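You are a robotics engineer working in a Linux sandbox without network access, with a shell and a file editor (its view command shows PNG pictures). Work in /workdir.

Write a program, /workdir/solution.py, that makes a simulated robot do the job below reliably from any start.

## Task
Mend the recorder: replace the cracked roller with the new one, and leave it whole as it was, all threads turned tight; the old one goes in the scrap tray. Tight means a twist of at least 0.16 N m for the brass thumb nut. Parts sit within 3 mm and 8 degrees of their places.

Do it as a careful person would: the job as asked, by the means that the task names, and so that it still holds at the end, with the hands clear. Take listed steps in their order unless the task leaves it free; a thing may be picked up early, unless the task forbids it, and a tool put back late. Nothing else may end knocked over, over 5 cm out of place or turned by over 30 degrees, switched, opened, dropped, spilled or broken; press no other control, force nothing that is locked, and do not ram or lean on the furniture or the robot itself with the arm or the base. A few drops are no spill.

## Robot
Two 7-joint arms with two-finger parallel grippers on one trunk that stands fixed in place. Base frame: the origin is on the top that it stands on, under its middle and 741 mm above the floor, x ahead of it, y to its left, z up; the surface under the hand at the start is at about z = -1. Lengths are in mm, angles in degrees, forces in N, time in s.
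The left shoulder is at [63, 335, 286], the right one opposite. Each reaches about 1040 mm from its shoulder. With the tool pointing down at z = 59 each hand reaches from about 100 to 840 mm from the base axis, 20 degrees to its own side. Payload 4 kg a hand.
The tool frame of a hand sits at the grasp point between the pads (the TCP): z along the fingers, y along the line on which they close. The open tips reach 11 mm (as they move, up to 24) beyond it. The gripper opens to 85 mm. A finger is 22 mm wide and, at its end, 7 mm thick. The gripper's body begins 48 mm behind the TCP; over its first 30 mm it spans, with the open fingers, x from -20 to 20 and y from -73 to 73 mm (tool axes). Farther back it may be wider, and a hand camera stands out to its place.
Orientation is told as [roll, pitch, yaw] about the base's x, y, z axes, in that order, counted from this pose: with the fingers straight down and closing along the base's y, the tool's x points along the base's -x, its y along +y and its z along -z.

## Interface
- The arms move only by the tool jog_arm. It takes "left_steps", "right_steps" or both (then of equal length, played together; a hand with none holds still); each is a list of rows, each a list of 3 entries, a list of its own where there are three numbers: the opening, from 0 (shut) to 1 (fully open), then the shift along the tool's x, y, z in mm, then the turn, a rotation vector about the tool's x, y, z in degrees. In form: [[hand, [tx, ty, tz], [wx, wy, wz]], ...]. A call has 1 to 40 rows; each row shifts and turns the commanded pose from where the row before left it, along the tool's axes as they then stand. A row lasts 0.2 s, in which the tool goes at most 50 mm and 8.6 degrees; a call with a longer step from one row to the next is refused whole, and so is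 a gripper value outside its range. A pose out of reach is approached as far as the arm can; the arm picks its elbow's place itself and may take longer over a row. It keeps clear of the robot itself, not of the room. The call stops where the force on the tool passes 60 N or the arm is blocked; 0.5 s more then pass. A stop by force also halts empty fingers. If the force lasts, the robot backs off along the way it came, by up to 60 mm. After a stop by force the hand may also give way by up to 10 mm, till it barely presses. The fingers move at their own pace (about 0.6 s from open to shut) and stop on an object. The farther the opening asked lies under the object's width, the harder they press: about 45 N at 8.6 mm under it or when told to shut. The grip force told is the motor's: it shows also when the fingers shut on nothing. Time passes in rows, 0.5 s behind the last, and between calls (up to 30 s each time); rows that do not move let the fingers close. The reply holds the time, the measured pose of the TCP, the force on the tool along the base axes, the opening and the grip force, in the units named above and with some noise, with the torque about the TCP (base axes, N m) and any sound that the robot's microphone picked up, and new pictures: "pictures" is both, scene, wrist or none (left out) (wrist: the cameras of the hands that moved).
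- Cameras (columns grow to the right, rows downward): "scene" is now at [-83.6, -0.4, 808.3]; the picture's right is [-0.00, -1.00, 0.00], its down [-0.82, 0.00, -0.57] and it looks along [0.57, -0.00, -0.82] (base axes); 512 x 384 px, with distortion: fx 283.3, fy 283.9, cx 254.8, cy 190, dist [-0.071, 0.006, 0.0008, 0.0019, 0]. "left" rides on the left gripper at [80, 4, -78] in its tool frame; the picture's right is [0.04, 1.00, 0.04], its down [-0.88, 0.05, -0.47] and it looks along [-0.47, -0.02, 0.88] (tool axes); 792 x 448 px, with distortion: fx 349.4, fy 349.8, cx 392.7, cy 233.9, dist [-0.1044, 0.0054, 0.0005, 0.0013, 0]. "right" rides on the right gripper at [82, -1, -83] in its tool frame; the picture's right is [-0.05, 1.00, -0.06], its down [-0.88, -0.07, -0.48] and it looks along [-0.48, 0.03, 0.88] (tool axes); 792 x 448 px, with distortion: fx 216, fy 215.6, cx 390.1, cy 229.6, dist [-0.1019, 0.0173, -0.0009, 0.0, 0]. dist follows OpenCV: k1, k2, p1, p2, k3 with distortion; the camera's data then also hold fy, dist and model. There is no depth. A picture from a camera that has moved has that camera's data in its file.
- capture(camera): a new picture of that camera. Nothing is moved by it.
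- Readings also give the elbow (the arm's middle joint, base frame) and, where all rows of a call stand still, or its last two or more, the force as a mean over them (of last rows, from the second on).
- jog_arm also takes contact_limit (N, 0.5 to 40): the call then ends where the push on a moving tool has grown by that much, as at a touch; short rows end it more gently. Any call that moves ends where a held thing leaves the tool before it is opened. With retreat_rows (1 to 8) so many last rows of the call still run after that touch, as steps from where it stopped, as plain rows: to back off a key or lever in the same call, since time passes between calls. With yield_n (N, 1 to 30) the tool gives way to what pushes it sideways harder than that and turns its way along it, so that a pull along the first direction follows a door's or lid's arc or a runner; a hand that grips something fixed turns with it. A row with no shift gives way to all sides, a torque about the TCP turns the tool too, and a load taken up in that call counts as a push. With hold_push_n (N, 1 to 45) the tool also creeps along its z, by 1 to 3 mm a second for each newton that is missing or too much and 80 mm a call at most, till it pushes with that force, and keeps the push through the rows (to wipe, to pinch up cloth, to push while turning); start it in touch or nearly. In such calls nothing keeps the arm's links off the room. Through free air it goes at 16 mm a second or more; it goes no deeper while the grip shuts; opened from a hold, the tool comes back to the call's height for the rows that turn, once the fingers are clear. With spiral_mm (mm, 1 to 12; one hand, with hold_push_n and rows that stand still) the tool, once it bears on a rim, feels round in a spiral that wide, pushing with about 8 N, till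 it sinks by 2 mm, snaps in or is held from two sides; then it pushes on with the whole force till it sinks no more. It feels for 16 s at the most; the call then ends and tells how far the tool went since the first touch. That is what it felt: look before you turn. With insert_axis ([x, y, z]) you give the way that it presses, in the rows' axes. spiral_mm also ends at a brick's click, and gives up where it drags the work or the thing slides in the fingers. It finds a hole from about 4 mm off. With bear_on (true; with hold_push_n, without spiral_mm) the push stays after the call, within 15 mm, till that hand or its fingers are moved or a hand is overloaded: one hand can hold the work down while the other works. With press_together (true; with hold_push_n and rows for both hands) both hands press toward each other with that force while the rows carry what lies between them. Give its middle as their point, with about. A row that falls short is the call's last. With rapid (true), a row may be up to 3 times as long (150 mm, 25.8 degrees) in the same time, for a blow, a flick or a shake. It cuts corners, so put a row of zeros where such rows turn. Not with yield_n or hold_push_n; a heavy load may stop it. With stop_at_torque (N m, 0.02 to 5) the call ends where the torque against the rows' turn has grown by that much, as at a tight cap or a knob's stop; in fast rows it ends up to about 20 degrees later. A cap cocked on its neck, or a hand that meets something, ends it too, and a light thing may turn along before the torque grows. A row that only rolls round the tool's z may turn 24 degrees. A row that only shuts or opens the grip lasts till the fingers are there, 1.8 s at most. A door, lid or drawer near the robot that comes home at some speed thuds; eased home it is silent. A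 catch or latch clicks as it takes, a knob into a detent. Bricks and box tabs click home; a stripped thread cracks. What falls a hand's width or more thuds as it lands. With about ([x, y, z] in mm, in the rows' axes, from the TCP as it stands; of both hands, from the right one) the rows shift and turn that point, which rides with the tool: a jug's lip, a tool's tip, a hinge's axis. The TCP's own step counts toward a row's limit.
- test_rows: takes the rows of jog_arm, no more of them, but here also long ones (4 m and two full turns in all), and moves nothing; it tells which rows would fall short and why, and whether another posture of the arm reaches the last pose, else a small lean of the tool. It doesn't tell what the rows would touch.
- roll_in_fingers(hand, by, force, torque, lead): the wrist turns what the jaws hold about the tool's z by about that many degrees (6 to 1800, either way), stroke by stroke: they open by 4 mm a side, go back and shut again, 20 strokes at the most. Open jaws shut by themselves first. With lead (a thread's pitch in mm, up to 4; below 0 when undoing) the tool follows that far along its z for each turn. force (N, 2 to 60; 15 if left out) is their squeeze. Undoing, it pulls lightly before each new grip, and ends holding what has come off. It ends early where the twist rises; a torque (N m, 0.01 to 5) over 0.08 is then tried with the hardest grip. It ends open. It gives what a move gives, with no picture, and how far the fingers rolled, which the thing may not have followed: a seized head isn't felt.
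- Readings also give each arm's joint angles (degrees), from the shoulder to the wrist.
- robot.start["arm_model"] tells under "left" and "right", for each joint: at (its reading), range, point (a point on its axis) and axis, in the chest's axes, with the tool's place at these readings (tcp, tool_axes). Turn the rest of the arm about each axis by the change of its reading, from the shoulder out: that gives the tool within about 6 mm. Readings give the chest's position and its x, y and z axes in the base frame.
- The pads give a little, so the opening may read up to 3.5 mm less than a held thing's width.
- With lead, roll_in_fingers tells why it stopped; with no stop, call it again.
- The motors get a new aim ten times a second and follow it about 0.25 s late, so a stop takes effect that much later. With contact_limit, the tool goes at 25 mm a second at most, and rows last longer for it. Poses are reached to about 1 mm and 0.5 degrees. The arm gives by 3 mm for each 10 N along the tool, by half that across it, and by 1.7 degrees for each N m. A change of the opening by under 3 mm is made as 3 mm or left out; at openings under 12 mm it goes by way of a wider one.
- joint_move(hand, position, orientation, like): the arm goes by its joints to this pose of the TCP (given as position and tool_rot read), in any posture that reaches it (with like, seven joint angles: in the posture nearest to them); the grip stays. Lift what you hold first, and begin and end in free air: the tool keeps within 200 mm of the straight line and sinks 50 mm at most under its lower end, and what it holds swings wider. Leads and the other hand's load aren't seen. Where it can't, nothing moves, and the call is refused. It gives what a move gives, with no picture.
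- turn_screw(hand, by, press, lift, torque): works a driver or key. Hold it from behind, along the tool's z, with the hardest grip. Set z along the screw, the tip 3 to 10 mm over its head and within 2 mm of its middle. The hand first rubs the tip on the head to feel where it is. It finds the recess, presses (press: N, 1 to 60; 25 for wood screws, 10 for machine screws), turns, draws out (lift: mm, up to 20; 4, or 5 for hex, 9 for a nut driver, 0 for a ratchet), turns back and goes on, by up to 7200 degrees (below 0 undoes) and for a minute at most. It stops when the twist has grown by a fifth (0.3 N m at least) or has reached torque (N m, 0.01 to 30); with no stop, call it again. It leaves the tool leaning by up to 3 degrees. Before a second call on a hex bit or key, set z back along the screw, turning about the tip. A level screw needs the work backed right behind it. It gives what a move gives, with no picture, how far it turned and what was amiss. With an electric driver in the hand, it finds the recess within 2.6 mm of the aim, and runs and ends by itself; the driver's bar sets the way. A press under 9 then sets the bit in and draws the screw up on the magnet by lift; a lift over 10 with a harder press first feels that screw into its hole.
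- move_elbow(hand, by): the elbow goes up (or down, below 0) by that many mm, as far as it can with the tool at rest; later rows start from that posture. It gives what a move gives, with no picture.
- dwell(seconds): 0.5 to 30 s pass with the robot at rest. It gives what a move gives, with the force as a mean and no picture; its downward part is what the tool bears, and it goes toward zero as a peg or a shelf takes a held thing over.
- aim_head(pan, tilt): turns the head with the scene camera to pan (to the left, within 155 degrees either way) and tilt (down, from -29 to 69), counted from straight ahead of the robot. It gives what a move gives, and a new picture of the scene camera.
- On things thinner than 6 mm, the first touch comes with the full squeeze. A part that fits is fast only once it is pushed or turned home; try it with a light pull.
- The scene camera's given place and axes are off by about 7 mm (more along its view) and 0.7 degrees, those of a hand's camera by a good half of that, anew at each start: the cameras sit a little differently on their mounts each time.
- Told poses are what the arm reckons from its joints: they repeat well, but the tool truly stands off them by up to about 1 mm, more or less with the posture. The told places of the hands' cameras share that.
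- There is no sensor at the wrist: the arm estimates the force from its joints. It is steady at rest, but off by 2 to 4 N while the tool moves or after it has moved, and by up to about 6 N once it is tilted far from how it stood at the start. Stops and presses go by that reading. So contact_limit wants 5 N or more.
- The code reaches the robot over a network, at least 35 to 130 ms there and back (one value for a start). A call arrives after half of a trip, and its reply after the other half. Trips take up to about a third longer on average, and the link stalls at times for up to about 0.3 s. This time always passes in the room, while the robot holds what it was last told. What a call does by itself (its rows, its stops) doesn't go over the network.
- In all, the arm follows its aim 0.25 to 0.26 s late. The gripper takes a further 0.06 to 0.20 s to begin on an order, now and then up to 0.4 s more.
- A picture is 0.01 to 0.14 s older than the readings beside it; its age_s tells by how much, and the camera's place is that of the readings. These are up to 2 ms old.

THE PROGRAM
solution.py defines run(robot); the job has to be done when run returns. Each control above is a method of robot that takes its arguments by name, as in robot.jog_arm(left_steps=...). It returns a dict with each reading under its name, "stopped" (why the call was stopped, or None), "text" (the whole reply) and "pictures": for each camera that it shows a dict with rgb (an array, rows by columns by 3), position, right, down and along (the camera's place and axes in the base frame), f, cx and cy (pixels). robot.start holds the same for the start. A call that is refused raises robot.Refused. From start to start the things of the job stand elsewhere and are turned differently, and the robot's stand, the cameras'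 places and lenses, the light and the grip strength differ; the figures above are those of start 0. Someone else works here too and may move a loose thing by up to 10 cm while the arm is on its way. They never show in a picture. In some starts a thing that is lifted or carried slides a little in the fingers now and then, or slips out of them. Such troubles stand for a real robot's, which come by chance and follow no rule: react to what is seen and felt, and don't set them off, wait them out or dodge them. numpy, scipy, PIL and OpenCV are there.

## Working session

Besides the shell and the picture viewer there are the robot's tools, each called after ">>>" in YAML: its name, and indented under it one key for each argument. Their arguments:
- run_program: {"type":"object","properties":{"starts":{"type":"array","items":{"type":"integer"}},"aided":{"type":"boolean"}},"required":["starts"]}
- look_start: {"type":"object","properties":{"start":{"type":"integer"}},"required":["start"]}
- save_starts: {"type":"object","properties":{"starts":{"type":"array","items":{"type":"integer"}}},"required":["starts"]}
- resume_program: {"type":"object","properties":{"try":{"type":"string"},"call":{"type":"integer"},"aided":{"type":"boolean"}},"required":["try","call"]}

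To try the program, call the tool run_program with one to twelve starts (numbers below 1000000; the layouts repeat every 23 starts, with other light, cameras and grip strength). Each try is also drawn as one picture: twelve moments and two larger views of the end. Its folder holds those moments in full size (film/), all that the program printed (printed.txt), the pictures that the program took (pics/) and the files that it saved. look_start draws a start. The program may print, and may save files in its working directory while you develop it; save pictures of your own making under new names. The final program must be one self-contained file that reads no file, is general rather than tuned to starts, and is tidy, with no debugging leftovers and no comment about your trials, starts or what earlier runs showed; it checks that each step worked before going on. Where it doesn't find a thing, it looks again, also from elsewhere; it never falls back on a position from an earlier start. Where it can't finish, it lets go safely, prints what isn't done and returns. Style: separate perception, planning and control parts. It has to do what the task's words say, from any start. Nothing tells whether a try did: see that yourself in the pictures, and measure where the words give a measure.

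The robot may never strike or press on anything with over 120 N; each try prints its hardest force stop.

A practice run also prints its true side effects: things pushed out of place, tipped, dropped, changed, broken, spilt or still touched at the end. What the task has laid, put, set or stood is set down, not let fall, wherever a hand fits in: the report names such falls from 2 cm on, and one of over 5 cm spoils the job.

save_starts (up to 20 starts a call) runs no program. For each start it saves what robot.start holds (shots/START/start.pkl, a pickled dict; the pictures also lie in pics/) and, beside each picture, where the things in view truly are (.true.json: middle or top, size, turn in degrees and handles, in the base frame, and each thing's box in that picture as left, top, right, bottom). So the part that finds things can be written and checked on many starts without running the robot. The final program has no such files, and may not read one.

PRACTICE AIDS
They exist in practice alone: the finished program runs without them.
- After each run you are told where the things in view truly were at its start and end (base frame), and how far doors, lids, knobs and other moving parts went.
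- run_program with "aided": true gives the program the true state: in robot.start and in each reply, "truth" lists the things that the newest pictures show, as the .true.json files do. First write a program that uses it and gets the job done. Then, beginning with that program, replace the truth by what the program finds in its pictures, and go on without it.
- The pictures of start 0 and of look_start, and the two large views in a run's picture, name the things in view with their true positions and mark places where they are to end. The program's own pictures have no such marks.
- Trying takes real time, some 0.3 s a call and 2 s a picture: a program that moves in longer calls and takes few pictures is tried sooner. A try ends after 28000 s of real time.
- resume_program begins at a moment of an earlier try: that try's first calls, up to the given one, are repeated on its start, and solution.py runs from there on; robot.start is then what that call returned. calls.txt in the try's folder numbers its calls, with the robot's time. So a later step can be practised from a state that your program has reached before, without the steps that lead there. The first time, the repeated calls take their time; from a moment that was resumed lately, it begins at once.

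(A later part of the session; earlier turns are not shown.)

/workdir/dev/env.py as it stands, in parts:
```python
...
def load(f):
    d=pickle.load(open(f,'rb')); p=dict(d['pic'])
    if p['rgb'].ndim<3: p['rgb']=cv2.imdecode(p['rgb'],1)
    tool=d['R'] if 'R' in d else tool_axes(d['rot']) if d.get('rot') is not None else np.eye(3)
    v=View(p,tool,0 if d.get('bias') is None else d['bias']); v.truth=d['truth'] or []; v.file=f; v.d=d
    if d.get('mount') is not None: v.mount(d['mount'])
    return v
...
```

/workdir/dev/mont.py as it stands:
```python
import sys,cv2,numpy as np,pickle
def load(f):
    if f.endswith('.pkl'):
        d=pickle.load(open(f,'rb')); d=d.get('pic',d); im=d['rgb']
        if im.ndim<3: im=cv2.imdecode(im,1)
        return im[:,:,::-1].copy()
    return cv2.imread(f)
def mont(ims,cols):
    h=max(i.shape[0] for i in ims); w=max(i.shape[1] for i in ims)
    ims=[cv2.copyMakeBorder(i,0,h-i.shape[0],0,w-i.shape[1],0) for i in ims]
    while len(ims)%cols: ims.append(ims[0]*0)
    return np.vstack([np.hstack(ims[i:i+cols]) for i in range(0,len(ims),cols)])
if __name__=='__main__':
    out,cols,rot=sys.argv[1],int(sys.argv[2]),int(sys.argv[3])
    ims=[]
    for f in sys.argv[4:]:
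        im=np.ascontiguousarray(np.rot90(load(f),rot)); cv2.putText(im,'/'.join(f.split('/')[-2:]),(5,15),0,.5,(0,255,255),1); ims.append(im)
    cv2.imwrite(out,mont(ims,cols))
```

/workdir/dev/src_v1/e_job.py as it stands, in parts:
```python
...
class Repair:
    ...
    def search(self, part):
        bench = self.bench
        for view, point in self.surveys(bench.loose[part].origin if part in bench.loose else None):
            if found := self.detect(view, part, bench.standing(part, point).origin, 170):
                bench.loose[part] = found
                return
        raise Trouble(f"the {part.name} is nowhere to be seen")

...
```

>>> run_program:
  starts: [25,27,28,31,32,35,37,40,41,43,45,46]
  aided: true

```text
start 25: the program ran to its end; ended at 342 s after 175 calls; force stops 0; side effects: none; picture: runs/031_start25/film.png
truly, at the start (base frame, mm): new roller middle [512.0, -191.0, 20.0], turned -63.0 degrees; head cover middle [546.0, 39.0, 102.0], turned 95.0 degrees; brass thumb nut middle [550.0, -15.0, 128.0], turned 95.0 degrees; brass thumb nut middle [541.0, 94.0, 128.0], turned 95.0 degrees; reel scrap top [405.0, -183.0, 12.0], turned 0.0 degrees; scrap tray middle [405.0, -183.0, 19.0], turned 0.0 degrees; reel tape recorder middle [485.0, 34.0, 70.0], turned 95.0 degrees; recorder leaflet middle [186.0, -22.0, 126.0], turned 92.0 degrees; tour t-shirt middle [265.0, -423.0, 31.0], its own corners (two of the hem, then the upper outer ends) [[244.0, -362.0, -2.0], [288.0, -415.0, -2.0], [248.0, -528.0, -2.0], [225.0, -445.0, -3.0]], the middle of its top edge [242.0, -438.0, 73.0], 17% lying open; recorder project board middle [510.0, 50.0, 9.0], turned 87.0 degrees
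truly, at the end (base frame, mm): new roller middle [512.0, -191.0, 20.0], turned -63.0 degrees; head cover middle [546.0, 39.0, 102.0], turned 95.0 degrees; brass thumb nut middle [550.0, -16.0, 134.0], turned 173.0 degrees; brass thumb nut middle [595.0, 264.0, 14.0], turned 59.0 degrees; reel scrap top [405.0, -183.0, 12.0], turned 0.0 degrees; reel tape recorder middle [485.0, 34.0, 70.0], turned 95.0 degrees; recorder project board middle [510.0, 50.0, 9.0], turned 87.0 degrees; scrap tray middle [405.0, -183.0, 19.0], turned 0.0 degrees; recorder leaflet middle [186.0, -22.0, 126.0], turned 92.0 degrees; tour t-shirt middle [265.0, -423.0, 31.0], its own corners (two of the hem, then the upper outer ends) [[244.0, -362.0, -2.0], [288.0, -415.0, -2.0], [248.0, -528.0, -2.0], [225.0, -445.0, -3.0]], the middle of its top edge [242.0, -438.0, 73.0], 17% lying open
Not done: Lost()

start 27: the program ran to its end; ended at 530 s after 270 calls; force stops 0; side effects: reel spacer is still touched; picture: runs/031_start27/film.png
truly, at the start (base frame, mm): head cover middle [564.0, -94.0, 105.0], turned 86.0 degrees; brass thumb nut middle [560.0, -148.0, 131.0], turned 86.0 degrees; brass thumb nut middle [568.0, -40.0, 131.0], turned 86.0 degrees; reel scrap top [419.0, -359.0, 15.0], turned 3.0 degrees; reel tape recorder middle [503.0, -89.0, 73.0], turned 86.0 degrees; recorder project board middle [524.0, -108.0, 12.0], turned 88.0 degrees; recorder leaflet middle [228.0, -65.0, 129.0], turned 81.0 degrees; scrap tray middle [419.0, -359.0, 22.0], turned 3.0 degrees
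truly, at the end (base frame, mm): new roller middle [567.0, -285.0, 17.0], turned -56.0 degrees; roller spacer middle [567.0, -77.0, 123.0], turned 86.0 degrees; head cover middle [524.0, 190.0, 32.0], turned 176.0 degrees; roller cap middle [615.0, -320.0, 16.0], turned 86.0 degrees; brass thumb nut middle [649.0, 173.0, 18.0], turned 58.0 degrees; brass thumb nut middle [650.0, 121.0, 18.0], turned 45.0 degrees; cracked roller middle [567.0, -77.0, 95.0], turned 86.0 degrees; reel scrap top [419.0, -359.0, 15.0], turned 3.0 degrees; reel tape recorder middle [504.0, -90.0, 73.0], turned 86.0 degrees; recorder project board middle [524.0, -108.0, 12.0], turned 88.0 degrees; recorder leaflet middle [228.0, -65.0, 129.0], turned 81.0 degrees; scrap tray middle [419.0, -359.0, 22.0], turned 3.0 degrees; tour t-shirt middle [290.0, -587.0, 35.0], its own corners (two of the hem, then the upper outer ends) [[268.0, -526.0, 1.0], [313.0, -578.0, 1.0], [276.0, -692.0, 1.0], [250.0, -610.0, 1.0]], the middle of its top edge [268.0, -602.0, 76.0], 17% lying open
Not done: Trouble('there is no free place for the spacer')

start 28: the program crashed; ended at 468 s after 257 calls; force stops 0; side effects: reel cap is still touched; picture: runs/031_start28/film.png
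truly, at the start (base frame, mm): new roller middle [504.0, -164.0, 9.0], turned -3.0 degrees; head cover middle [561.0, 0.0, 93.0], turned 84.0 degrees; brass thumb nut middle [555.0, -52.0, 119.0], turned 84.0 degrees; brass thumb nut middle [567.0, 52.0, 119.0], turned 84.0 degrees; reel scrap top [406.0, -202.0, 8.0], turned 175.0 degrees; scrap tray middle [406.0, -202.0, 15.0], turned 175.0 degrees; recorder leaflet middle [186.0, 18.0, 115.0], turned 83.0 degrees; reel tape recorder middle [503.0, 6.0, 63.0], turned 84.0 degrees; tour t-shirt middle [267.0, -471.0, 27.0], its own corners (two of the hem, then the upper outer ends) [[246.0, -410.0, -7.0], [290.0, -463.0, -7.0], [251.0, -576.0, -6.0], [227.0, -493.0, -7.0]], the middle of its top edge [245.0, -486.0, 69.0], 17% lying open; recorder project board middle [512.0, 3.0, 4.0], turned 87.0 degrees
truly, at the end (base frame, mm): new roller middle [504.0, -164.0, 9.0], turned -3.0 degrees; roller spacer middle [565.0, 17.0, 93.0], turned 84.0 degrees; head cover middle [533.0, 274.0, 23.0], turned 174.0 degrees; roller cap middle [567.0, 15.0, 179.0], turned 84.0 degrees; brass thumb nut middle [647.0, 249.0, 9.0], turned 54.0 degrees; brass thumb nut middle [615.0, 211.0, 9.0], turned 42.0 degrees; cracked roller middle [565.0, 17.0, 84.0], turned 84.0 degrees; reel scrap top [406.0, -202.0, 8.0], turned 175.0 degrees; reel tape recorder middle [503.0, 6.0, 63.0], turned 84.0 degrees; recorder project board middle [512.0, 3.0, 4.0], turned 87.0 degrees; scrap tray middle [406.0, -202.0, 15.0], turned 175.0 degrees; tour t-shirt middle [267.0, -471.0, 27.0], its own corners (two of the hem, then the upper outer ends) [[246.0, -410.0, -7.0], [290.0, -463.0, -7.0], [251.0, -576.0, -6.0], [227.0, -493.0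, -7.0]], the middle of its top edge [245.0, -486.0, 69.0], 17% lying open; recorder leaflet middle [186.0, 18.0, 115.0], turned 83.0 degrees
Traceback (most recent call last):
  File "solution.py", line 1233, in run
    repair.mend()
    ~~~~~~~~~~~^^
  File "solution.py", line 1326, in _mend
    self.pull_cap()
    ~~~~~~~~~~~~~^^
  File "solution.py", line 1080, in pull_cap
    self.set_down(hand, CAP, place, grasp_at(place.origin).raised(3))
                                             ^^^^^^^^^^^^
AttributeError: 'NoneType' object has no attribute 'origin'

start 31: the program ran to its end; ended at 386 s after 201 calls; force stops 0; side effects: reel nut is still touched; picture: runs/031_start31/film.png
truly, at the start (base frame, mm): head cover middle [569.0, 24.0, 95.0], turned 85.0 degrees; brass thumb nut middle [565.0, -28.0, 121.0], turned 85.0 degrees; brass thumb nut middle [573.0, 75.0, 121.0], turned 85.0 degrees; reel scrap top [443.0, -193.0, 10.0], turned 147.0 degrees; scrap tray middle [443.0, -193.0, 17.0], turned 147.0 degrees; recorder leaflet middle [232.0, -61.0, 124.0], turned 92.0 degrees; reel tape recorder middle [512.0, 28.0, 65.0], turned 85.0 degrees; recorder project board middle [517.0, 36.0, 7.0], turned 92.0 degrees; tour t-shirt middle [318.0, -459.0, 30.0], its own corners (two of the hem, then the upper outer ends) [[291.0, -400.0, -4.0], [340.0, -448.0, -4.0], [311.0, -565.0, -3.0], [279.0, -484.0, -4.0]], the middle of its top edge [296.0, -475.0, 72.0], 17% lying open
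truly, at the end (base frame, mm): new roller middle [645.0, -57.0, 12.0], turned 79.0 degrees; head cover middle [570.0, 23.0, 95.0], turned 85.0 degrees; brass thumb nut middle [566.0, -27.0, 140.0], turned 86.0 degrees; brass thumb nut middle [617.0, 232.0, 12.0], turned -36.0 degrees; reel scrap top [444.0, -193.0, 10.0], turned 147.0 degrees; reel tape recorder middle [513.0, 28.0, 65.0], turned 85.0 degrees; recorder project board middle [518.0, 36.0, 7.0], turned 92.0 degrees; scrap tray middle [444.0, -193.0, 17.0], turned 147.0 degrees; recorder leaflet middle [232.0, -61.0, 124.0], turned 92.0 degrees; tour t-shirt middle [318.0, -459.0, 30.0], its own corners (two of the hem, then the upper outer ends) [[291.0, -400.0, -4.0], [340.0, -448.0, -4.0], [311.0, -565.0, -3.0], [279.0, -484.0, -4.0]], the middle of its top edge [296.0, -475.0, 72.0], 17% lying open
Not done: Trouble('there is no free place for the right nut')

start 32: the program crashed; ended at 643 s after 356 calls; force stops 0; side effects: none; picture: runs/031_start32/film.png
truly, at the start (base frame, mm): new roller middle [527.0, -193.0, 15.0], turned 164.0 degrees; head cover middle [570.0, 32.0, 98.0], turned 90.0 degrees; brass thumb nut middle [570.0, -20.0, 123.0], turned 90.0 degrees; brass thumb nut middle [570.0, 84.0, 123.0], turned 90.0 degrees; reel scrap top [659.0, -183.0, 13.0], turned -110.0 degrees; scrap tray middle [659.0, -183.0, 20.0], turned -110.0 degrees; recorder leaflet middle [211.0, 57.0, 128.0], turned 83.0 degrees; reel tape recorder middle [513.0, 32.0, 68.0], turned 90.0 degrees; tour t-shirt middle [330.0, -444.0, 33.0], its own corners (two of the hem, then the upper outer ends) [[304.0, -385.0, -1.0], [353.0, -434.0, -1.0], [322.0, -550.0, -1.0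], [292.0, -470.0, -1.0]], the middle of its top edge [309.0, -461.0, 75.0], 17% lying open; recorder project board middle [537.0, 47.0, 10.0], turned 91.0 degrees
truly, at the end (base frame, mm): new roller middle [527.0, -193.0, 15.0], turned 164.0 degrees; roller spacer middle [556.0, 161.0, 82.0], turned 42.0 degrees; head cover middle [512.0, 299.0, 29.0], turned -179.0 degrees; roller cap middle [557.0, -25.0, 83.0], turned 136.0 degrees; brass thumb nut middle [645.0, 267.0, 15.0], turned 64.0 degrees; brass thumb nut middle [568.0, 267.0, 15.0], turned -23.0 degrees; cracked roller middle [449.0, -209.0, 15.0], turned 6.0 degrees; reel scrap top [659.0, -183.0, 13.0], turned -110.0 degrees; reel tape recorder middle [512.0, 32.0, 68.0], turned 90.0 degrees; recorder project board middle [537.0, 47.0, 10.0], turned 91.0 degrees; scrap tray middle [659.0, -183.0, 20.0], turned -110.0 degrees; recorder leaflet middle [211.0, 57.0, 128.0], turned 83.0 degrees; tour t-shirt middle [330.0, -444.0, 33.0], its own corners (two of the hem, then the upper outer ends) [[304.0, -385.0, -1.0], [353.0, -434.0, -1.0], [322.0, -550.0, -1.0], [292.0, -470.0, -1.0]], the middle of its top edge [309.0, -461.0, 75.0], 17% lying open
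Traceback (most recent call last):
  File "solution.py", line 1233, in run
    repair.mend()
    ~~~~~~~~~~~^^
  File "solution.py", line 1373, in _mend
    try: drop(part,k)
         ~~~~^^^^^^^^
  File "solution.py", line 1356, in drop
    self.view_deck(left); t=find()
                            ~~~~^^
  File "solution.py", line 1353, in find
    DEV.truth=[t for t in DEV.truth or [] if all(level_distance(t['centre'],o)>4 for o in others)]
                                             ~~~^^^^^^^^^^^^^^^^^^^^^^^^^^^^^^^^^^^^^^^^^^^^^^^^^
  File "solution.py", line 1353, in <genexpr>
    DEV.truth=[t for t in DEV.truth or [] if all(level_distance(t['centre'],o)>4 for o in others)]
                                                                ~^^^^^^^^^^
KeyError: 'centre'

start 35: the program ran to its end; ended at 492 s after 275 calls; force stops 0; side effects: reel spacer is still touched; picture: runs/031_start35/film.png
truly, at the start (base frame, mm): new roller middle [527.0, -248.0, 10.0], turned -169.0 degrees; head cover middle [572.0, -1.0, 98.0], turned 83.0 degrees; brass thumb nut middle [565.0, -56.0, 126.0], turned 83.0 degrees; brass thumb nut middle [578.0, 54.0, 126.0], turned 83.0 degrees; reel scrap top [439.0, -213.0, 8.0], turned -105.0 degrees; reel tape recorder middle [511.0, 6.0, 66.0], turned 83.0 degrees; recorder leaflet middle [241.0, 23.0, 120.0], turned 94.0 degrees; scrap tray middle [439.0, -213.0, 15.0], turned -105.0 degrees; recorder project board middle [544.0, 19.0, 5.0], turned 89.0 degrees; tour t-shirt middle [316.0, -463.0, 27.0], its own corners (two of the hem, then the upper outer ends) [[293.0, -403.0, -7.0], [339.0, -454.0, -7.0], [303.0, -568.0, -7.0], [276.0, -487.0, -7.0]], the middle of its top edge [294.0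, -478.0, 69.0], 17% lying open
truly, at the end (base frame, mm): new roller middle [527.0, -248.0, 10.0], turned -169.0 degrees; roller spacer middle [576.0, 17.0, 116.0], turned 84.0 degrees; head cover middle [542.0, 287.0, 25.0], turned 173.0 degrees; roller cap middle [659.0, 320.0, 9.0], turned 83.0 degrees; brass thumb nut middle [672.0, 265.0, 10.0], turned 63.0 degrees; brass thumb nut middle [666.0, 214.0, 10.0], turned 52.0 degrees; cracked roller middle [576.0, 16.0, 89.0], turned 83.0 degrees; reel scrap top [439.0, -213.0, 8.0], turned -105.0 degrees; reel tape recorder middle [511.0, 6.0, 66.0], turned 83.0 degrees; recorder project board middle [544.0, 19.0, 5.0], turned 89.0 degrees; scrap tray middle [439.0, -213.0, 15.0], turned -105.0 degrees; recorder leaflet middle [241.0, 23.0, 120.0], turned 94.0 degrees; tour t-shirt middle [316.0, -463.0, 27.0], its own corners (two of the hem, then the upper outer ends) [[293.0, -403.0, -7.0], [339.0, -454.0, -7.0], [303.0, -568.0, -7.0], [276.0, -487.0, -7.0]], the middle of its top edge [294.0, -478.0, 69.0], 17% lying open
Not done: Trouble('there is no free place for the spacer')

start 37: the program ran to its end; ended at 539 s after 286 calls; force stops 0; side effects: reel spacer is still touched; picture: runs/031_start37/film.png
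truly, at the start (base frame, mm): new roller middle [527.0, -122.0, 19.0], turned -22.0 degrees; head cover middle [544.0, 76.0, 101.0], turned 109.0 degrees; brass thumb nut middle [561.0, 26.0, 127.0], turned 109.0 degrees; brass thumb nut middle [527.0, 126.0, 127.0], turned 109.0 degrees; reel scrap top [530.0, -237.0, 14.0], turned -32.0 degrees; recorder leaflet middle [198.0, 64.0, 122.0], turned 92.0 degrees; reel tape recorder middle [489.0, 57.0, 70.0], turned 109.0 degrees; recorder project board middle [494.0, 72.0, 11.0], turned 97.0 degrees; scrap tray middle [530.0, -237.0, 20.0], turned -32.0 degrees; tour t-shirt middle [335.0, -437.0, 34.0], its own corners (two of the hem, then the upper outer ends) [[303.0, -380.0, 0.0], [356.0, -425.0, 0.0], [337.0, -543.0, 0.0], [299.0, -466.0, 0.0]], the middle of its top edge [315.0, -455.0, 76.0], 17% lying open
truly, at the end (base frame, mm): new roller middle [527.0, -122.0, 19.0], turned -22.0 degrees; roller spacer middle [540.0, 93.0, 118.0], turned 109.0 degrees; head cover middle [399.0, 313.0, 30.0], turned -161.0 degrees; roller cap middle [509.0, 376.0, 15.0], turned 108.0 degrees; brass thumb nut middle [532.0, 329.0, 16.0], turned 3.0 degrees; brass thumb nut middle [503.0, 289.0, 16.0], turned -11.0 degrees; cracked roller middle [540.0, 92.0, 91.0], turned 109.0 degrees; reel scrap top [530.0, -237.0, 14.0], turned -32.0 degrees; reel tape recorder middle [489.0, 57.0, 70.0], turned 109.0 degrees; recorder project board middle [494.0, 72.0, 11.0], turned 97.0 degrees; recorder leaflet middle [198.0, 64.0, 122.0], turned 92.0 degrees; scrap tray middle [530.0, -237.0, 20.0], turned -32.0 degrees; tour t-shirt middle [335.0, -437.0, 34.0], its own corners (two of the hem, then the upper outer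 ends) [[303.0, -380.0, 0.0], [356.0, -425.0, 0.0], [337.0, -543.0, 0.0], [299.0, -466.0, 0.0]], the middle of its top edge [315.0, -455.0, 76.0], 17% lying open
Not done: Trouble('there is no free place for the spacer')

start 40: the program ran to its end; ended at 567 s after 312 calls; force stops 0; side effects: none; picture: runs/031_start40/film.png
truly, at the start (base frame, mm): new roller middle [604.0, -230.0, 11.0], turned -13.0 degrees; head cover middle [571.0, -54.0, 96.0], turned 90.0 degrees; brass thumb nut middle [571.0, -107.0, 122.0], turned 90.0 degrees; brass thumb nut middle [571.0, -1.0, 122.0], turned 90.0 degrees; reel scrap top [413.0, -266.0, 9.0], turned -94.0 degrees; scrap tray middle [413.0, -266.0, 16.0], turned -94.0 degrees; reel tape recorder middle [512.0, -54.0, 65.0], turned 90.0 degrees; tour t-shirt middle [265.0, -509.0, 29.0], its own corners (two of the hem, then the upper outer ends) [[245.0, -447.0, -5.0], [289.0, -501.0, -5.0], [246.0, -613.0, -5.0], [224.0, -530.0, -5.0]], the middle of its top edge [242.0, -523.0, 70.0], 17% lying open; recorder project board middle [521.0, -41.0, 6.0], turned 86.0 degrees; recorder leaflet middle [188.0, -36.0, 125.0], turned 88.0 degrees
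truly, at the end (base frame, mm): new roller middle [604.0, -230.0, 11.0], turned -13.0 degrees; roller spacer middle [632.0, 241.0, 9.0], turned 53.0 degrees; head cover middle [510.0, 220.0, 25.0], turned -180.0 degrees; roller cap middle [623.0, -278.0, 10.0], turned 90.0 degrees; brass thumb nut middle [644.0, 194.0, 11.0], turned 59.0 degrees; brass thumb nut middle [607.0, 163.0, 11.0], turned 57.0 degrees; cracked roller middle [573.0, -37.0, 87.0], turned 88.0 degrees; reel scrap top [413.0, -266.0, 9.0], turned -94.0 degrees; reel tape recorder middle [512.0, -54.0, 65.0], turned 90.0 degrees; recorder project board middle [521.0, -41.0, 6.0], turned 86.0 degrees; scrap tray middle [413.0, -266.0, 16.0], turned -94.0 degrees; recorder leaflet middle [188.0, -36.0, 125.0], turned 88.0 degrees; tour t-shirt middle [265.0, -509.0, 29.0], its own corners (two of the hem, then the upper outer ends) [[245.0, -447.0, -5.0], [289.0, -501.0, -5.0], [246.0, -613.0, -5.0], [224.0, -530.0, -5.0]], the middle of its top edge [242.0, -523.0, 70.0], 17% lying open
Not done: Lost()

start 41: the program ran to its end; ended at 440 s after 232 calls; force stops 0; side effects: reel cap is still touched; picture: runs/031_start41/film.png
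truly, at the start (base frame, mm): head cover middle [610.0, 156.0, 104.0], turned 86.0 degrees; brass thumb nut middle [607.0, 102.0, 130.0], turned 86.0 degrees; brass thumb nut middle [614.0, 210.0, 130.0], turned 86.0 degrees; reel scrap top [507.0, -147.0, 16.0], turned 22.0 degrees; scrap tray middle [507.0, -147.0, 23.0], turned 22.0 degrees; recorder leaflet middle [270.0, 296.0, 128.0], turned 73.0 degrees; tour t-shirt middle [285.0, -295.0, 34.0], its own corners (two of the hem, then the upper outer ends) [[268.0, -232.0, 0.0], [309.0, -288.0, 0.0], [262.0, -398.0, 0.0], [244.0, -314.0, 0.0]], the middle of its top edge [262.0, -308.0, 75.0], 17% lying open; reel tape recorder middle [550.0, 160.0, 72.0], turned 86.0 degrees
truly, at the end (base frame, mm): new roller middle [682.0, 88.0, 16.0], turned 124.0 degrees; roller spacer middle [613.0, 173.0, 104.0], turned 86.0 degrees; head cover middle [568.0, 439.0, 31.0], turned 176.0 degrees; roller cap middle [690.0, 442.0, 170.0], turned 86.0 degrees; brass thumb nut middle [701.0, 403.0, 17.0], turned 59.0 degrees; brass thumb nut middle [662.0, 373.0, 17.0], turned 43.0 degrees; cracked roller middle [613.0, 173.0, 94.0], turned 86.0 degrees; reel scrap top [507.0, -147.0, 16.0], turned 22.0 degrees; red patch plug middle [555.0, 559.0, 5.0], turned -170.0 degrees; red patch plug middle [600.0, 646.0, 5.0], turned -125.0 degrees; red patch lead middle [507.0, 677.0, 1.0]; reel tape recorder middle [550.0, 160.0, 72.0], turned 86.0 degrees; recorder project board middle [560.0, 163.0, 11.0], turned 83.0 degrees; orange patch plug middle [385.0, 622.0, 5.0], turned -158.0 degrees; tour t-shirt middle [285.0, -295.0, 34.0], its own corners (two of the hem, then the upper outer ends) [[268.0, -232.0, 0.0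], [309.0, -288.0, 0.0], [262.0, -398.0, 0.0], [244.0, -314.0, 0.0]], the middle of its top edge [262.0, -308.0, 75.0], 17% lying open
Not done: Trouble('the left hand fell short of its goal (out of reach)')

start 43: the program ran to its end; ended at 621 s after 325 calls; force stops 0; side effects: reel roller worn is still touched; picture: runs/031_start43/film.png
truly, at the start (base frame, mm): new roller middle [584.0, -253.0, 9.0], turned 8.0 degrees; head cover middle [537.0, -73.0, 97.0], turned 79.0 degrees; brass thumb nut middle [527.0, -127.0, 123.0], turned 79.0 degrees; brass thumb nut middle [547.0, -20.0, 123.0], turned 79.0 degrees; reel scrap top [412.0, -325.0, 7.0], turned -138.0 degrees; recorder leaflet middle [211.0, 42.0, 115.0], turned 81.0 degrees; scrap tray middle [412.0, -325.0, 14.0], turned -138.0 degrees; reel tape recorder middle [478.0, -62.0, 65.0], turned 79.0 degrees; tour t-shirt middle [249.0, -532.0, 27.0], its own corners (two of the hem, then the upper outer ends) [[230.0, -470.0, -7.0], [272.0, -524.0, -7.0], [229.0, -636.0, -7.0], [208.0, -553.0, -7.0]], the middle of its top edge [226.0, -545.0, 69.0], 17% lying open; recorder project board middle [509.0, -66.0, 5.0], turned 85.0 degrees
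truly, at the end (base frame, mm): new roller middle [584.0, -253.0, 9.0], turned 8.0 degrees; roller spacer middle [654.0, 209.0, 8.0], turned 48.0 degrees; head cover middle [530.0, 211.0, 24.0], turned 169.0 degrees; roller cap middle [557.0, -363.0, 9.0], turned 79.0 degrees; brass thumb nut middle [657.0, 161.0, 10.0], turned -108.0 degrees; brass thumb nut middle [616.0, 135.0, 10.0], turned -119.0 degrees; cracked roller middle [542.0, -57.0, 117.0], turned 79.0 degrees; reel scrap top [412.0, -325.0, 7.0], turned -138.0 degrees; reel tape recorder middle [478.0, -62.0, 65.0], turned 79.0 degrees; recorder project board middle [509.0, -66.0, 5.0], turned 85.0 degrees; scrap tray middle [412.0, -325.0, 14.0], turned -138.0 degrees; recorder leaflet middle [211.0, 42.0, 115.0], turned 81.0 degrees; tour t-shirt middle [249.0, -532.0, 27.0], its own corners (two of the hem, then the upper outer ends) [[230.0, -470.0, -7.0], [272.0, -524.0, -7.0], [229.0, -636.0, -7.0], [208.0, -553.0, -7.0]], the middle of its top edge [226.0, -545.0, 69.0], 17% lying open
Not done: Trouble('there is no free place for the cracked roller')

start 45: the program ran to its end; ended at 206 s after 112 calls; force stops 0; side effects: reel nut is still touched; picture: runs/031_start45/film.png
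truly, at the start (base frame, mm): head cover middle [568.0, -49.0, 106.0], turned 75.0 degrees; brass thumb nut middle [554.0, -102.0, 133.0], turned 75.0 degrees; brass thumb nut middle [582.0, 5.0, 133.0], turned 75.0 degrees; reel scrap top [403.0, -256.0, 15.0], turned -6.0 degrees; scrap tray middle [403.0, -256.0, 22.0], turned -6.0 degrees; recorder leaflet middle [203.0, 9.0, 129.0], turned 100.0 degrees; reel tape recorder middle [509.0, -33.0, 74.0], turned 75.0 degrees; tour t-shirt middle [272.0, -512.0, 34.0], its own corners (two of the hem, then the upper outer ends) [[251.0, -451.0, 1.0], [295.0, -504.0, 1.0], [254.0, -617.0, 1.0], [231.0, -534.0, 0.0]], the middle of its top edge [249.0, -526.0, 76.0], 17% lying open; recorder project board middle [520.0, -40.0, 12.0], turned 86.0 degrees
truly, at the end (base frame, mm): new roller middle [634.0, -114.0, 17.0], turned -21.0 degrees; head cover middle [568.0, -49.0, 106.0], turned 75.0 degrees; brass thumb nut middle [554.0, -103.0, 133.0], turned 75.0 degrees; brass thumb nut middle [582.0, 5.0, 153.0], turned 159.0 degrees; reel scrap top [403.0, -256.0, 15.0], turned -6.0 degrees; reel tape recorder middle [509.0, -33.0, 74.0], turned 75.0 degrees; recorder project board middle [520.0, -40.0, 12.0], turned 86.0 degrees; scrap tray middle [403.0, -256.0, 22.0], turned -6.0 degrees; recorder leaflet middle [203.0, 9.0, 129.0], turned 100.0 degrees; tour t-shirt middle [272.0, -512.0, 34.0], its own corners (two of the hem, then the upper outer ends) [[251.0, -451.0, 1.0], [295.0, -504.0, 1.0], [254.0, -617.0, 1.0], [231.0, -534.0, 0.0]], the middle of its top edge [249.0, -526.0, 76.0], 17% lying open
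Not done: Trouble('there is no free place for the left nut')

start 46: the program ran to its end; ended at 534 s after 288 calls; force stops 0; side effects: reel roller worn is still touched; picture: runs/031_start46/film.png
truly, at the start (base frame, mm): new roller middle [497.0, -197.0, 16.0], turned -45.0 degrees; head cover middle [579.0, -16.0, 100.0], turned 97.0 degrees; brass thumb nut middle [586.0, -69.0, 126.0], turned 97.0 degrees; brass thumb nut middle [573.0, 36.0, 126.0], turned 97.0 degrees; reel scrap top [482.0, -296.0, 14.0], turned 156.0 degrees; scrap tray middle [482.0, -296.0, 21.0], turned 156.0 degrees; recorder leaflet middle [209.0, -10.0, 124.0], turned 92.0 degrees; tour t-shirt middle [274.0, -465.0, 34.0], its own corners (two of the hem, then the upper outer ends) [[255.0, -403.0, 0.0], [298.0, -457.0, 0.0], [254.0, -569.0, 0.0], [233.0, -486.0, 0.0]], the middle of its top edge [251.0, -479.0, 75.0], 17% lying open; reel tape recorder middle [522.0, -24.0, 70.0], turned 97.0 degrees; recorder project board middle [535.0, 1.0, 11.0], turned 85.0 degrees
truly, at the end (base frame, mm): new roller middle [497.0, -197.0, 16.0], turned -45.0 degrees; roller spacer middle [460.0, 311.0, 14.0], turned 61.0 degrees; head cover middle [487.0, 242.0, 30.0], turned -173.0 degrees; roller cap middle [599.0, 281.0, 15.0], turned 97.0 degrees; brass thumb nut middle [619.0, 235.0, 16.0], turned 64.0 degrees; brass thumb nut middle [582.0, 202.0, 16.0], turned 56.0 degrees; cracked roller middle [579.0, 1.0, 119.0], turned 97.0 degrees; reel scrap top [482.0, -296.0, 14.0], turned 156.0 degrees; reel tape recorder middle [522.0, -24.0, 70.0], turned 97.0 degrees; recorder project board middle [535.0, 1.0, 11.0], turned 85.0 degrees; scrap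 tray middle [482.0, -296.0, 21.0], turned 156.0 degrees; recorder leaflet middle [209.0, -10.0, 124.0], turned 92.0 degrees; tour t-shirt middle [274.0, -465.0, 34.0], its own corners (two of the hem, then the upper outer ends) [[255.0, -403.0, 0.0], [298.0, -457.0, 0.0], [254.0, -569.0, 0.0], [233.0, -486.0, 0.0]], the middle of its top edge [251.0, -479.0, 75.0], 17% lying open
Not done: Trouble('there is no free place for the cracked roller')
```

```bash
cd /workdir && for s in 25 40; do tail -8 runs/031_start$s/trace.txt | head -4 | cut -c1-260; done; grep -h DROP runs/031*/notes.txt; echo; for f in runs/030_start{0,1,6,10,11,21}/trace.txt; do python - $f <<'E'
import sys,re,numpy as np
L=[l for l in open(sys.argv[1]) if 'screw_on' in l and ' T ' in l]
g=lambda l:re.search(r' T (\S+) w (\S+) (\S+)',l).groups()
free=[float(g(l)[0]) for l in L if float(g(l)[2])<2]
print(sys.argv[1][9:17],'free %.3f+-%.3f n=%d'%(np.mean(free),np.std(free),len(free)),'grip',sorted({round(float(g(l)[2])) for l in L if 'stroke>seize' in l}))
E
done; python - <<'E'
import glob,re
out=[]
for f in sorted(glob.glob('/workdir/runs/03*/trace.txt')):
    L=open(f).readlines()
    for i,l in enumerate(L):
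        if 'heard: pop' in l: out.append(re.search(r'F \[.*?, .*?, (.*?)\]',L[i-1])[1])
print('force before the pop',out)
E
python dev/mont.py tmp/m.png 2 0 runs/030_start13/v0300_right.pkl $(ls runs/031_start32/v03*.pkl | tail -13 | head -12 | awk 'NR==2||NR==4||NR==5')
```

```text
168 330.9 _mend>unscrew>stroke>settle>move l [550.5, -14.8, 154.2] [-0.1, 0.1, 3.7] F [1.1, 0.1, 0.1] T -0.12 w 32.8 0.1 q [11, 60, -62, 63, 51, 82, 113] ez 500 
169 332.2 _mend>unscrew>stroke>seize>grip l [550.5, -15.2, 154.2] [-0.1, 0.1, 3.7] F [1.2, 0.2, 0.5] T -0.16 w 22.4 27.6 q [11, 60, -62, 63, 51, 82, 113] ez 500 
170 336.9 _mend>unscrew>roll l [550.6, -15.3, 154.2] [0.0, -0.1, -76.5] F [1.2, 1.6, 1.9] T -0.12 w 22.4 27.2 q [60, 56, 61, 66, -47, 82, -110] ez 514 
171 339.1 _mend>unscrew>feel_to l [550.8, -15.0, 166.7] [0.1, -0.1, -76.6] F [0.7, 0.8, 0.1] T -0.17 w 17.6 0.1 q [60, 56, 61, 65, -47, 83, -111] ez 519 ['stopped in row 9 (left hand): the held thing left the tool']
305 560.5 _mend>take_off>pick>settle>move l [573.3, -36.7, 107.2] [0.1, -0.2, -149.5] F [-0.7, 1.1, 1.1] T -0.04 w 32.9 0.0 q [30, 55, -13, 58, 11, 68, -72] ez 531 
306 561.9 _mend>take_off>pick>seize>grip l [573.4, -36.6, 107.4] [0.1, -0.2, -149.5] F [-1.2, 1.5, 0.8] T -0.03 w 22.9 53.7 q [30, 55, -13, 58, 11, 68, -72] ez 531 
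307 561.9 _mend>take_off>pick>held>snap>look capture {'camera': 'left'}
308 563.7 _mend>take_off>lift_off>feel_to l [573.4, -36.4, 123.9] [0.2, -0.2, -149.6] F [-0.9, 0.1, -0.7] T 0.09 w 18.0 0.1 q [30, 54, -13, 57, 10, 70, -72] ez 537 ['stopped in row 5 (left hand): the held thing left the tool']
314 580 DROP spacer edge 139 -15 (array([131., -14., -36.]), 0, 42.0) 310
336 613 DROP cap any -68 -10 (array([-58., -13., -35.]), 180, 136.0) 332

start0/t free 0.021+-0.078 n=85 grip [17, 18, 45]
start1/t free -0.013+-0.078 n=86 grip [25, 26, 28, 36, 37, 95]
start6/t free 0.245+-0.075 n=85 grip [22, 23, 27, 28, 29, 59]
start10/ free 0.001+-0.091 n=91 grip [17, 19, 20, 50]
start11/ free -0.036+-0.057 n=87 grip [33, 34, 35, 36, 41, 42, 43, 44, 45, 93]
start21/ free -0.050+-0.065 n=87 grip [21, 26, 27, 28, 32, 57]
force before the pop ['-25.4', '-36.9', '-12.0', '-1.9', '-4.0', '-13.2', '-4.1', '-5.1', '-12.7', '-12.5', '-14.5', '-40.2', '-9.2', '-4.3', '-11.9', '-4.9', '-10.3', '-10.0', '-11.2']
```

View /workdir/tmp/m.png

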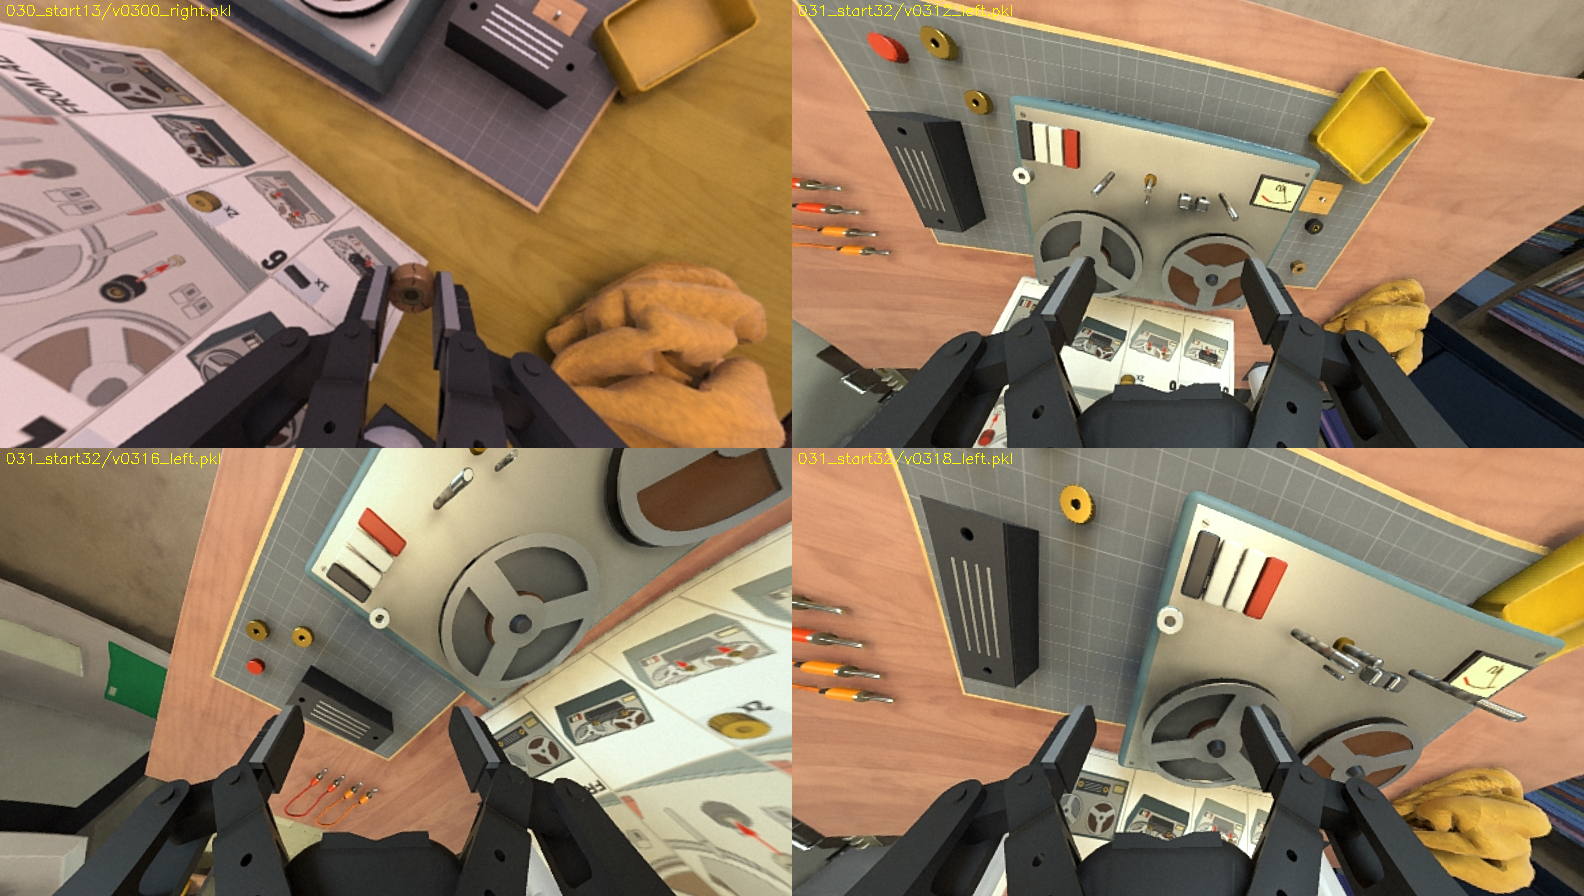

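```bash
cd /workdir && tail -8 runs/031_start41/trace.txt | head -4 | cut -c1-330; python - <<'E'
import pickle,numpy as np
s=pickle.load(open('/workdir/shots/0/start.pkl','rb'))
m=s['arm_model']['left']; print(m['range']); P=np.array(m['point']); print(np.linalg.norm(P[3]-P[1]),np.linalg.norm(P[5]-P[3]),np.linalg.norm(m['tcp']-P[5]),P[1])
E
for f in runs/030_start{0,1,6,10,11,21}/notes.txt; do grep -E " nut [5-7] z" $f | tail -6 | sed -E 's/.* nut ([0-9]).* T ([-0-9.]+).*/\1:\2/' | tr '\n' ' '; echo; done; grep -h "set_elbow" runs/03*/trace.txt | awk 'NR%2==0' | sed -E 's/.*set_elbow ([lr]) (\[[^]]*\]).*(q \[[^]]*\] ez [0-9]+).*/\1 \2 \3/' | head -8;  grep -h "pull_cap>set_down>feel_to" runs/03*/trace.txt | awk 'NR%3==0' | sed -E 's/.*feel_to ([lr]) (\[[^]]*\]).*(q \[[^]]*\] ez [0-9]+).*/\1 \2 \3/' | head -10
```

```text
225 429.7 _mend>pull_cap>held>snap>look capture {'camera': 'left'}
226 431.3 _mend>pull_cap>rise_to l [615.6, 183.7, 208.9] [0.2, 41.9, 85.9] F [-1.6, 0.0, 0.4] T 0.3 w 19.2 42.0 q [-31, 57, -56, 72, 2, 65, 86] ez 520 
227 433.9 _mend>pull_cap>set_elbow l [616.0, 183.5, 208.7] [0.1, 42.0, 85.8] F [-1.3, -0.7, 1.3] T 0.28 w 19.2 41.9 q [-8, 45, -3, 73, -41, 75, 115] ez 584 ['left hand out of reach, approached as far as the arm can: row 1']
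228 437.7 _mend>pull_cap>set_down>travel>move l [691.0, 452.2, 189.8] [-0.1, 41.8, 86.3] F [-1.6, -1.0, 1.3] T 0.18 w 19.2 41.3 q [-27, 79, 6, 2, -46, 118, 107] ez 368 ['left hand out of reach, approached as far as the arm can: row 8 (row 8: joint 4, 6 at its end (1 is at the shoulder); short by 14.0 mm and 0']
[[-175.0, 175.0], [-126.0, 126.0], [-175.0, 175.0], [2.0, 145.0], [-175.0, 175.0], [-117.0, 117.0], [-175.0, 175.0]]
420.75581992409803 314.3977417221695 309.50027463638867 [ 62.9 334.6   0. ]
5:0.01 6:0.01 7:0.1 5:0.1 6:-0.15 7:-0.06 
5:-0.03 6:0.04 7:0.03 5:-0.06 6:0.07 7:-0.13 
5:0.22 6:0.28 7:0.38 5:0.14 6:0.17 7:0.54 
5:0.11 6:0.07 7:0.11 5:0.02 6:0.07 7:-0.01 
5:0.01 6:-0.01 7:0.44 5:-0.22 6:-0.07 7:0.38 
5:-0.05 6:-0.1 7:-0.14 5:0.08 6:0.13 7:0.05 
l [578.9, 10.4, 201.7] q [3, 39, -16, 89, -43, 45, 98] ez 616
l [557.7, 199.1, 197.5] q [-21, 41, -21, 86, -31, 65, 115] ez 604
l [578.0, 12.6, 201.9] q [7, 43, -9, 79, -42, 60, 106] ez 595
r [569.1, -21.8, 204.0] q [0, 39, -20, 89, -39, 47, 98] ez 615
l [552.5, 105.3, 198.7] q [-11, 37, -21, 95, -40, 50, 107] ez 625
r [543.6, -35.7, 209.5] q [7, 34, -5, 94, -50, 53, 108] ez 633
l [582.7, 170.2, 204.7] q [-11, 45, -12, 75, -34, 75, 116] ez 584
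r [535.8, -39.7, 202.4] q [-5, 39, -24, 90, -35, 52, 103] ez 613
l [501.6, 273.9, 35.4] q [-30, 52, -16, 107, -45, 42, 142] ez 548
l [532.3, 472.1, 30.2] q [-42, 64, -14, 71, -20, 74, 138] ez 472
l [559.5, 298.4, 31.1] q [-22, 58, -5, 85, -38, 63, 139] ez 510
r [590.5, -262.6, 33.5] q [-25, 58, -17, 87, -36, 51, 127] ez 510
l [607.0, 330.2, 33.4] q [-29, 61, -15, 79, -32, 58, 127] ez 493
r [509.6, -363.8, 33.7] q [-28, 54, 1, 96, -44, 61, 148] ez 534
l [568.1, 453.8, 35.4] q [-33, 67, -6, 59, -25, 84, 141] ez 450
r [598.3, -273.4, 28.8] q [-25, 62, -18, 78, -28, 59, 126] ez 484
r [451.4, -247.4, 30.9] q [-23, 48, -5, 121, -67, 42, 162] ez 568
l [558.4, 459.0, 34.0] q [-41, 59, -9, 81, -34, 64, 135] ez 501
```

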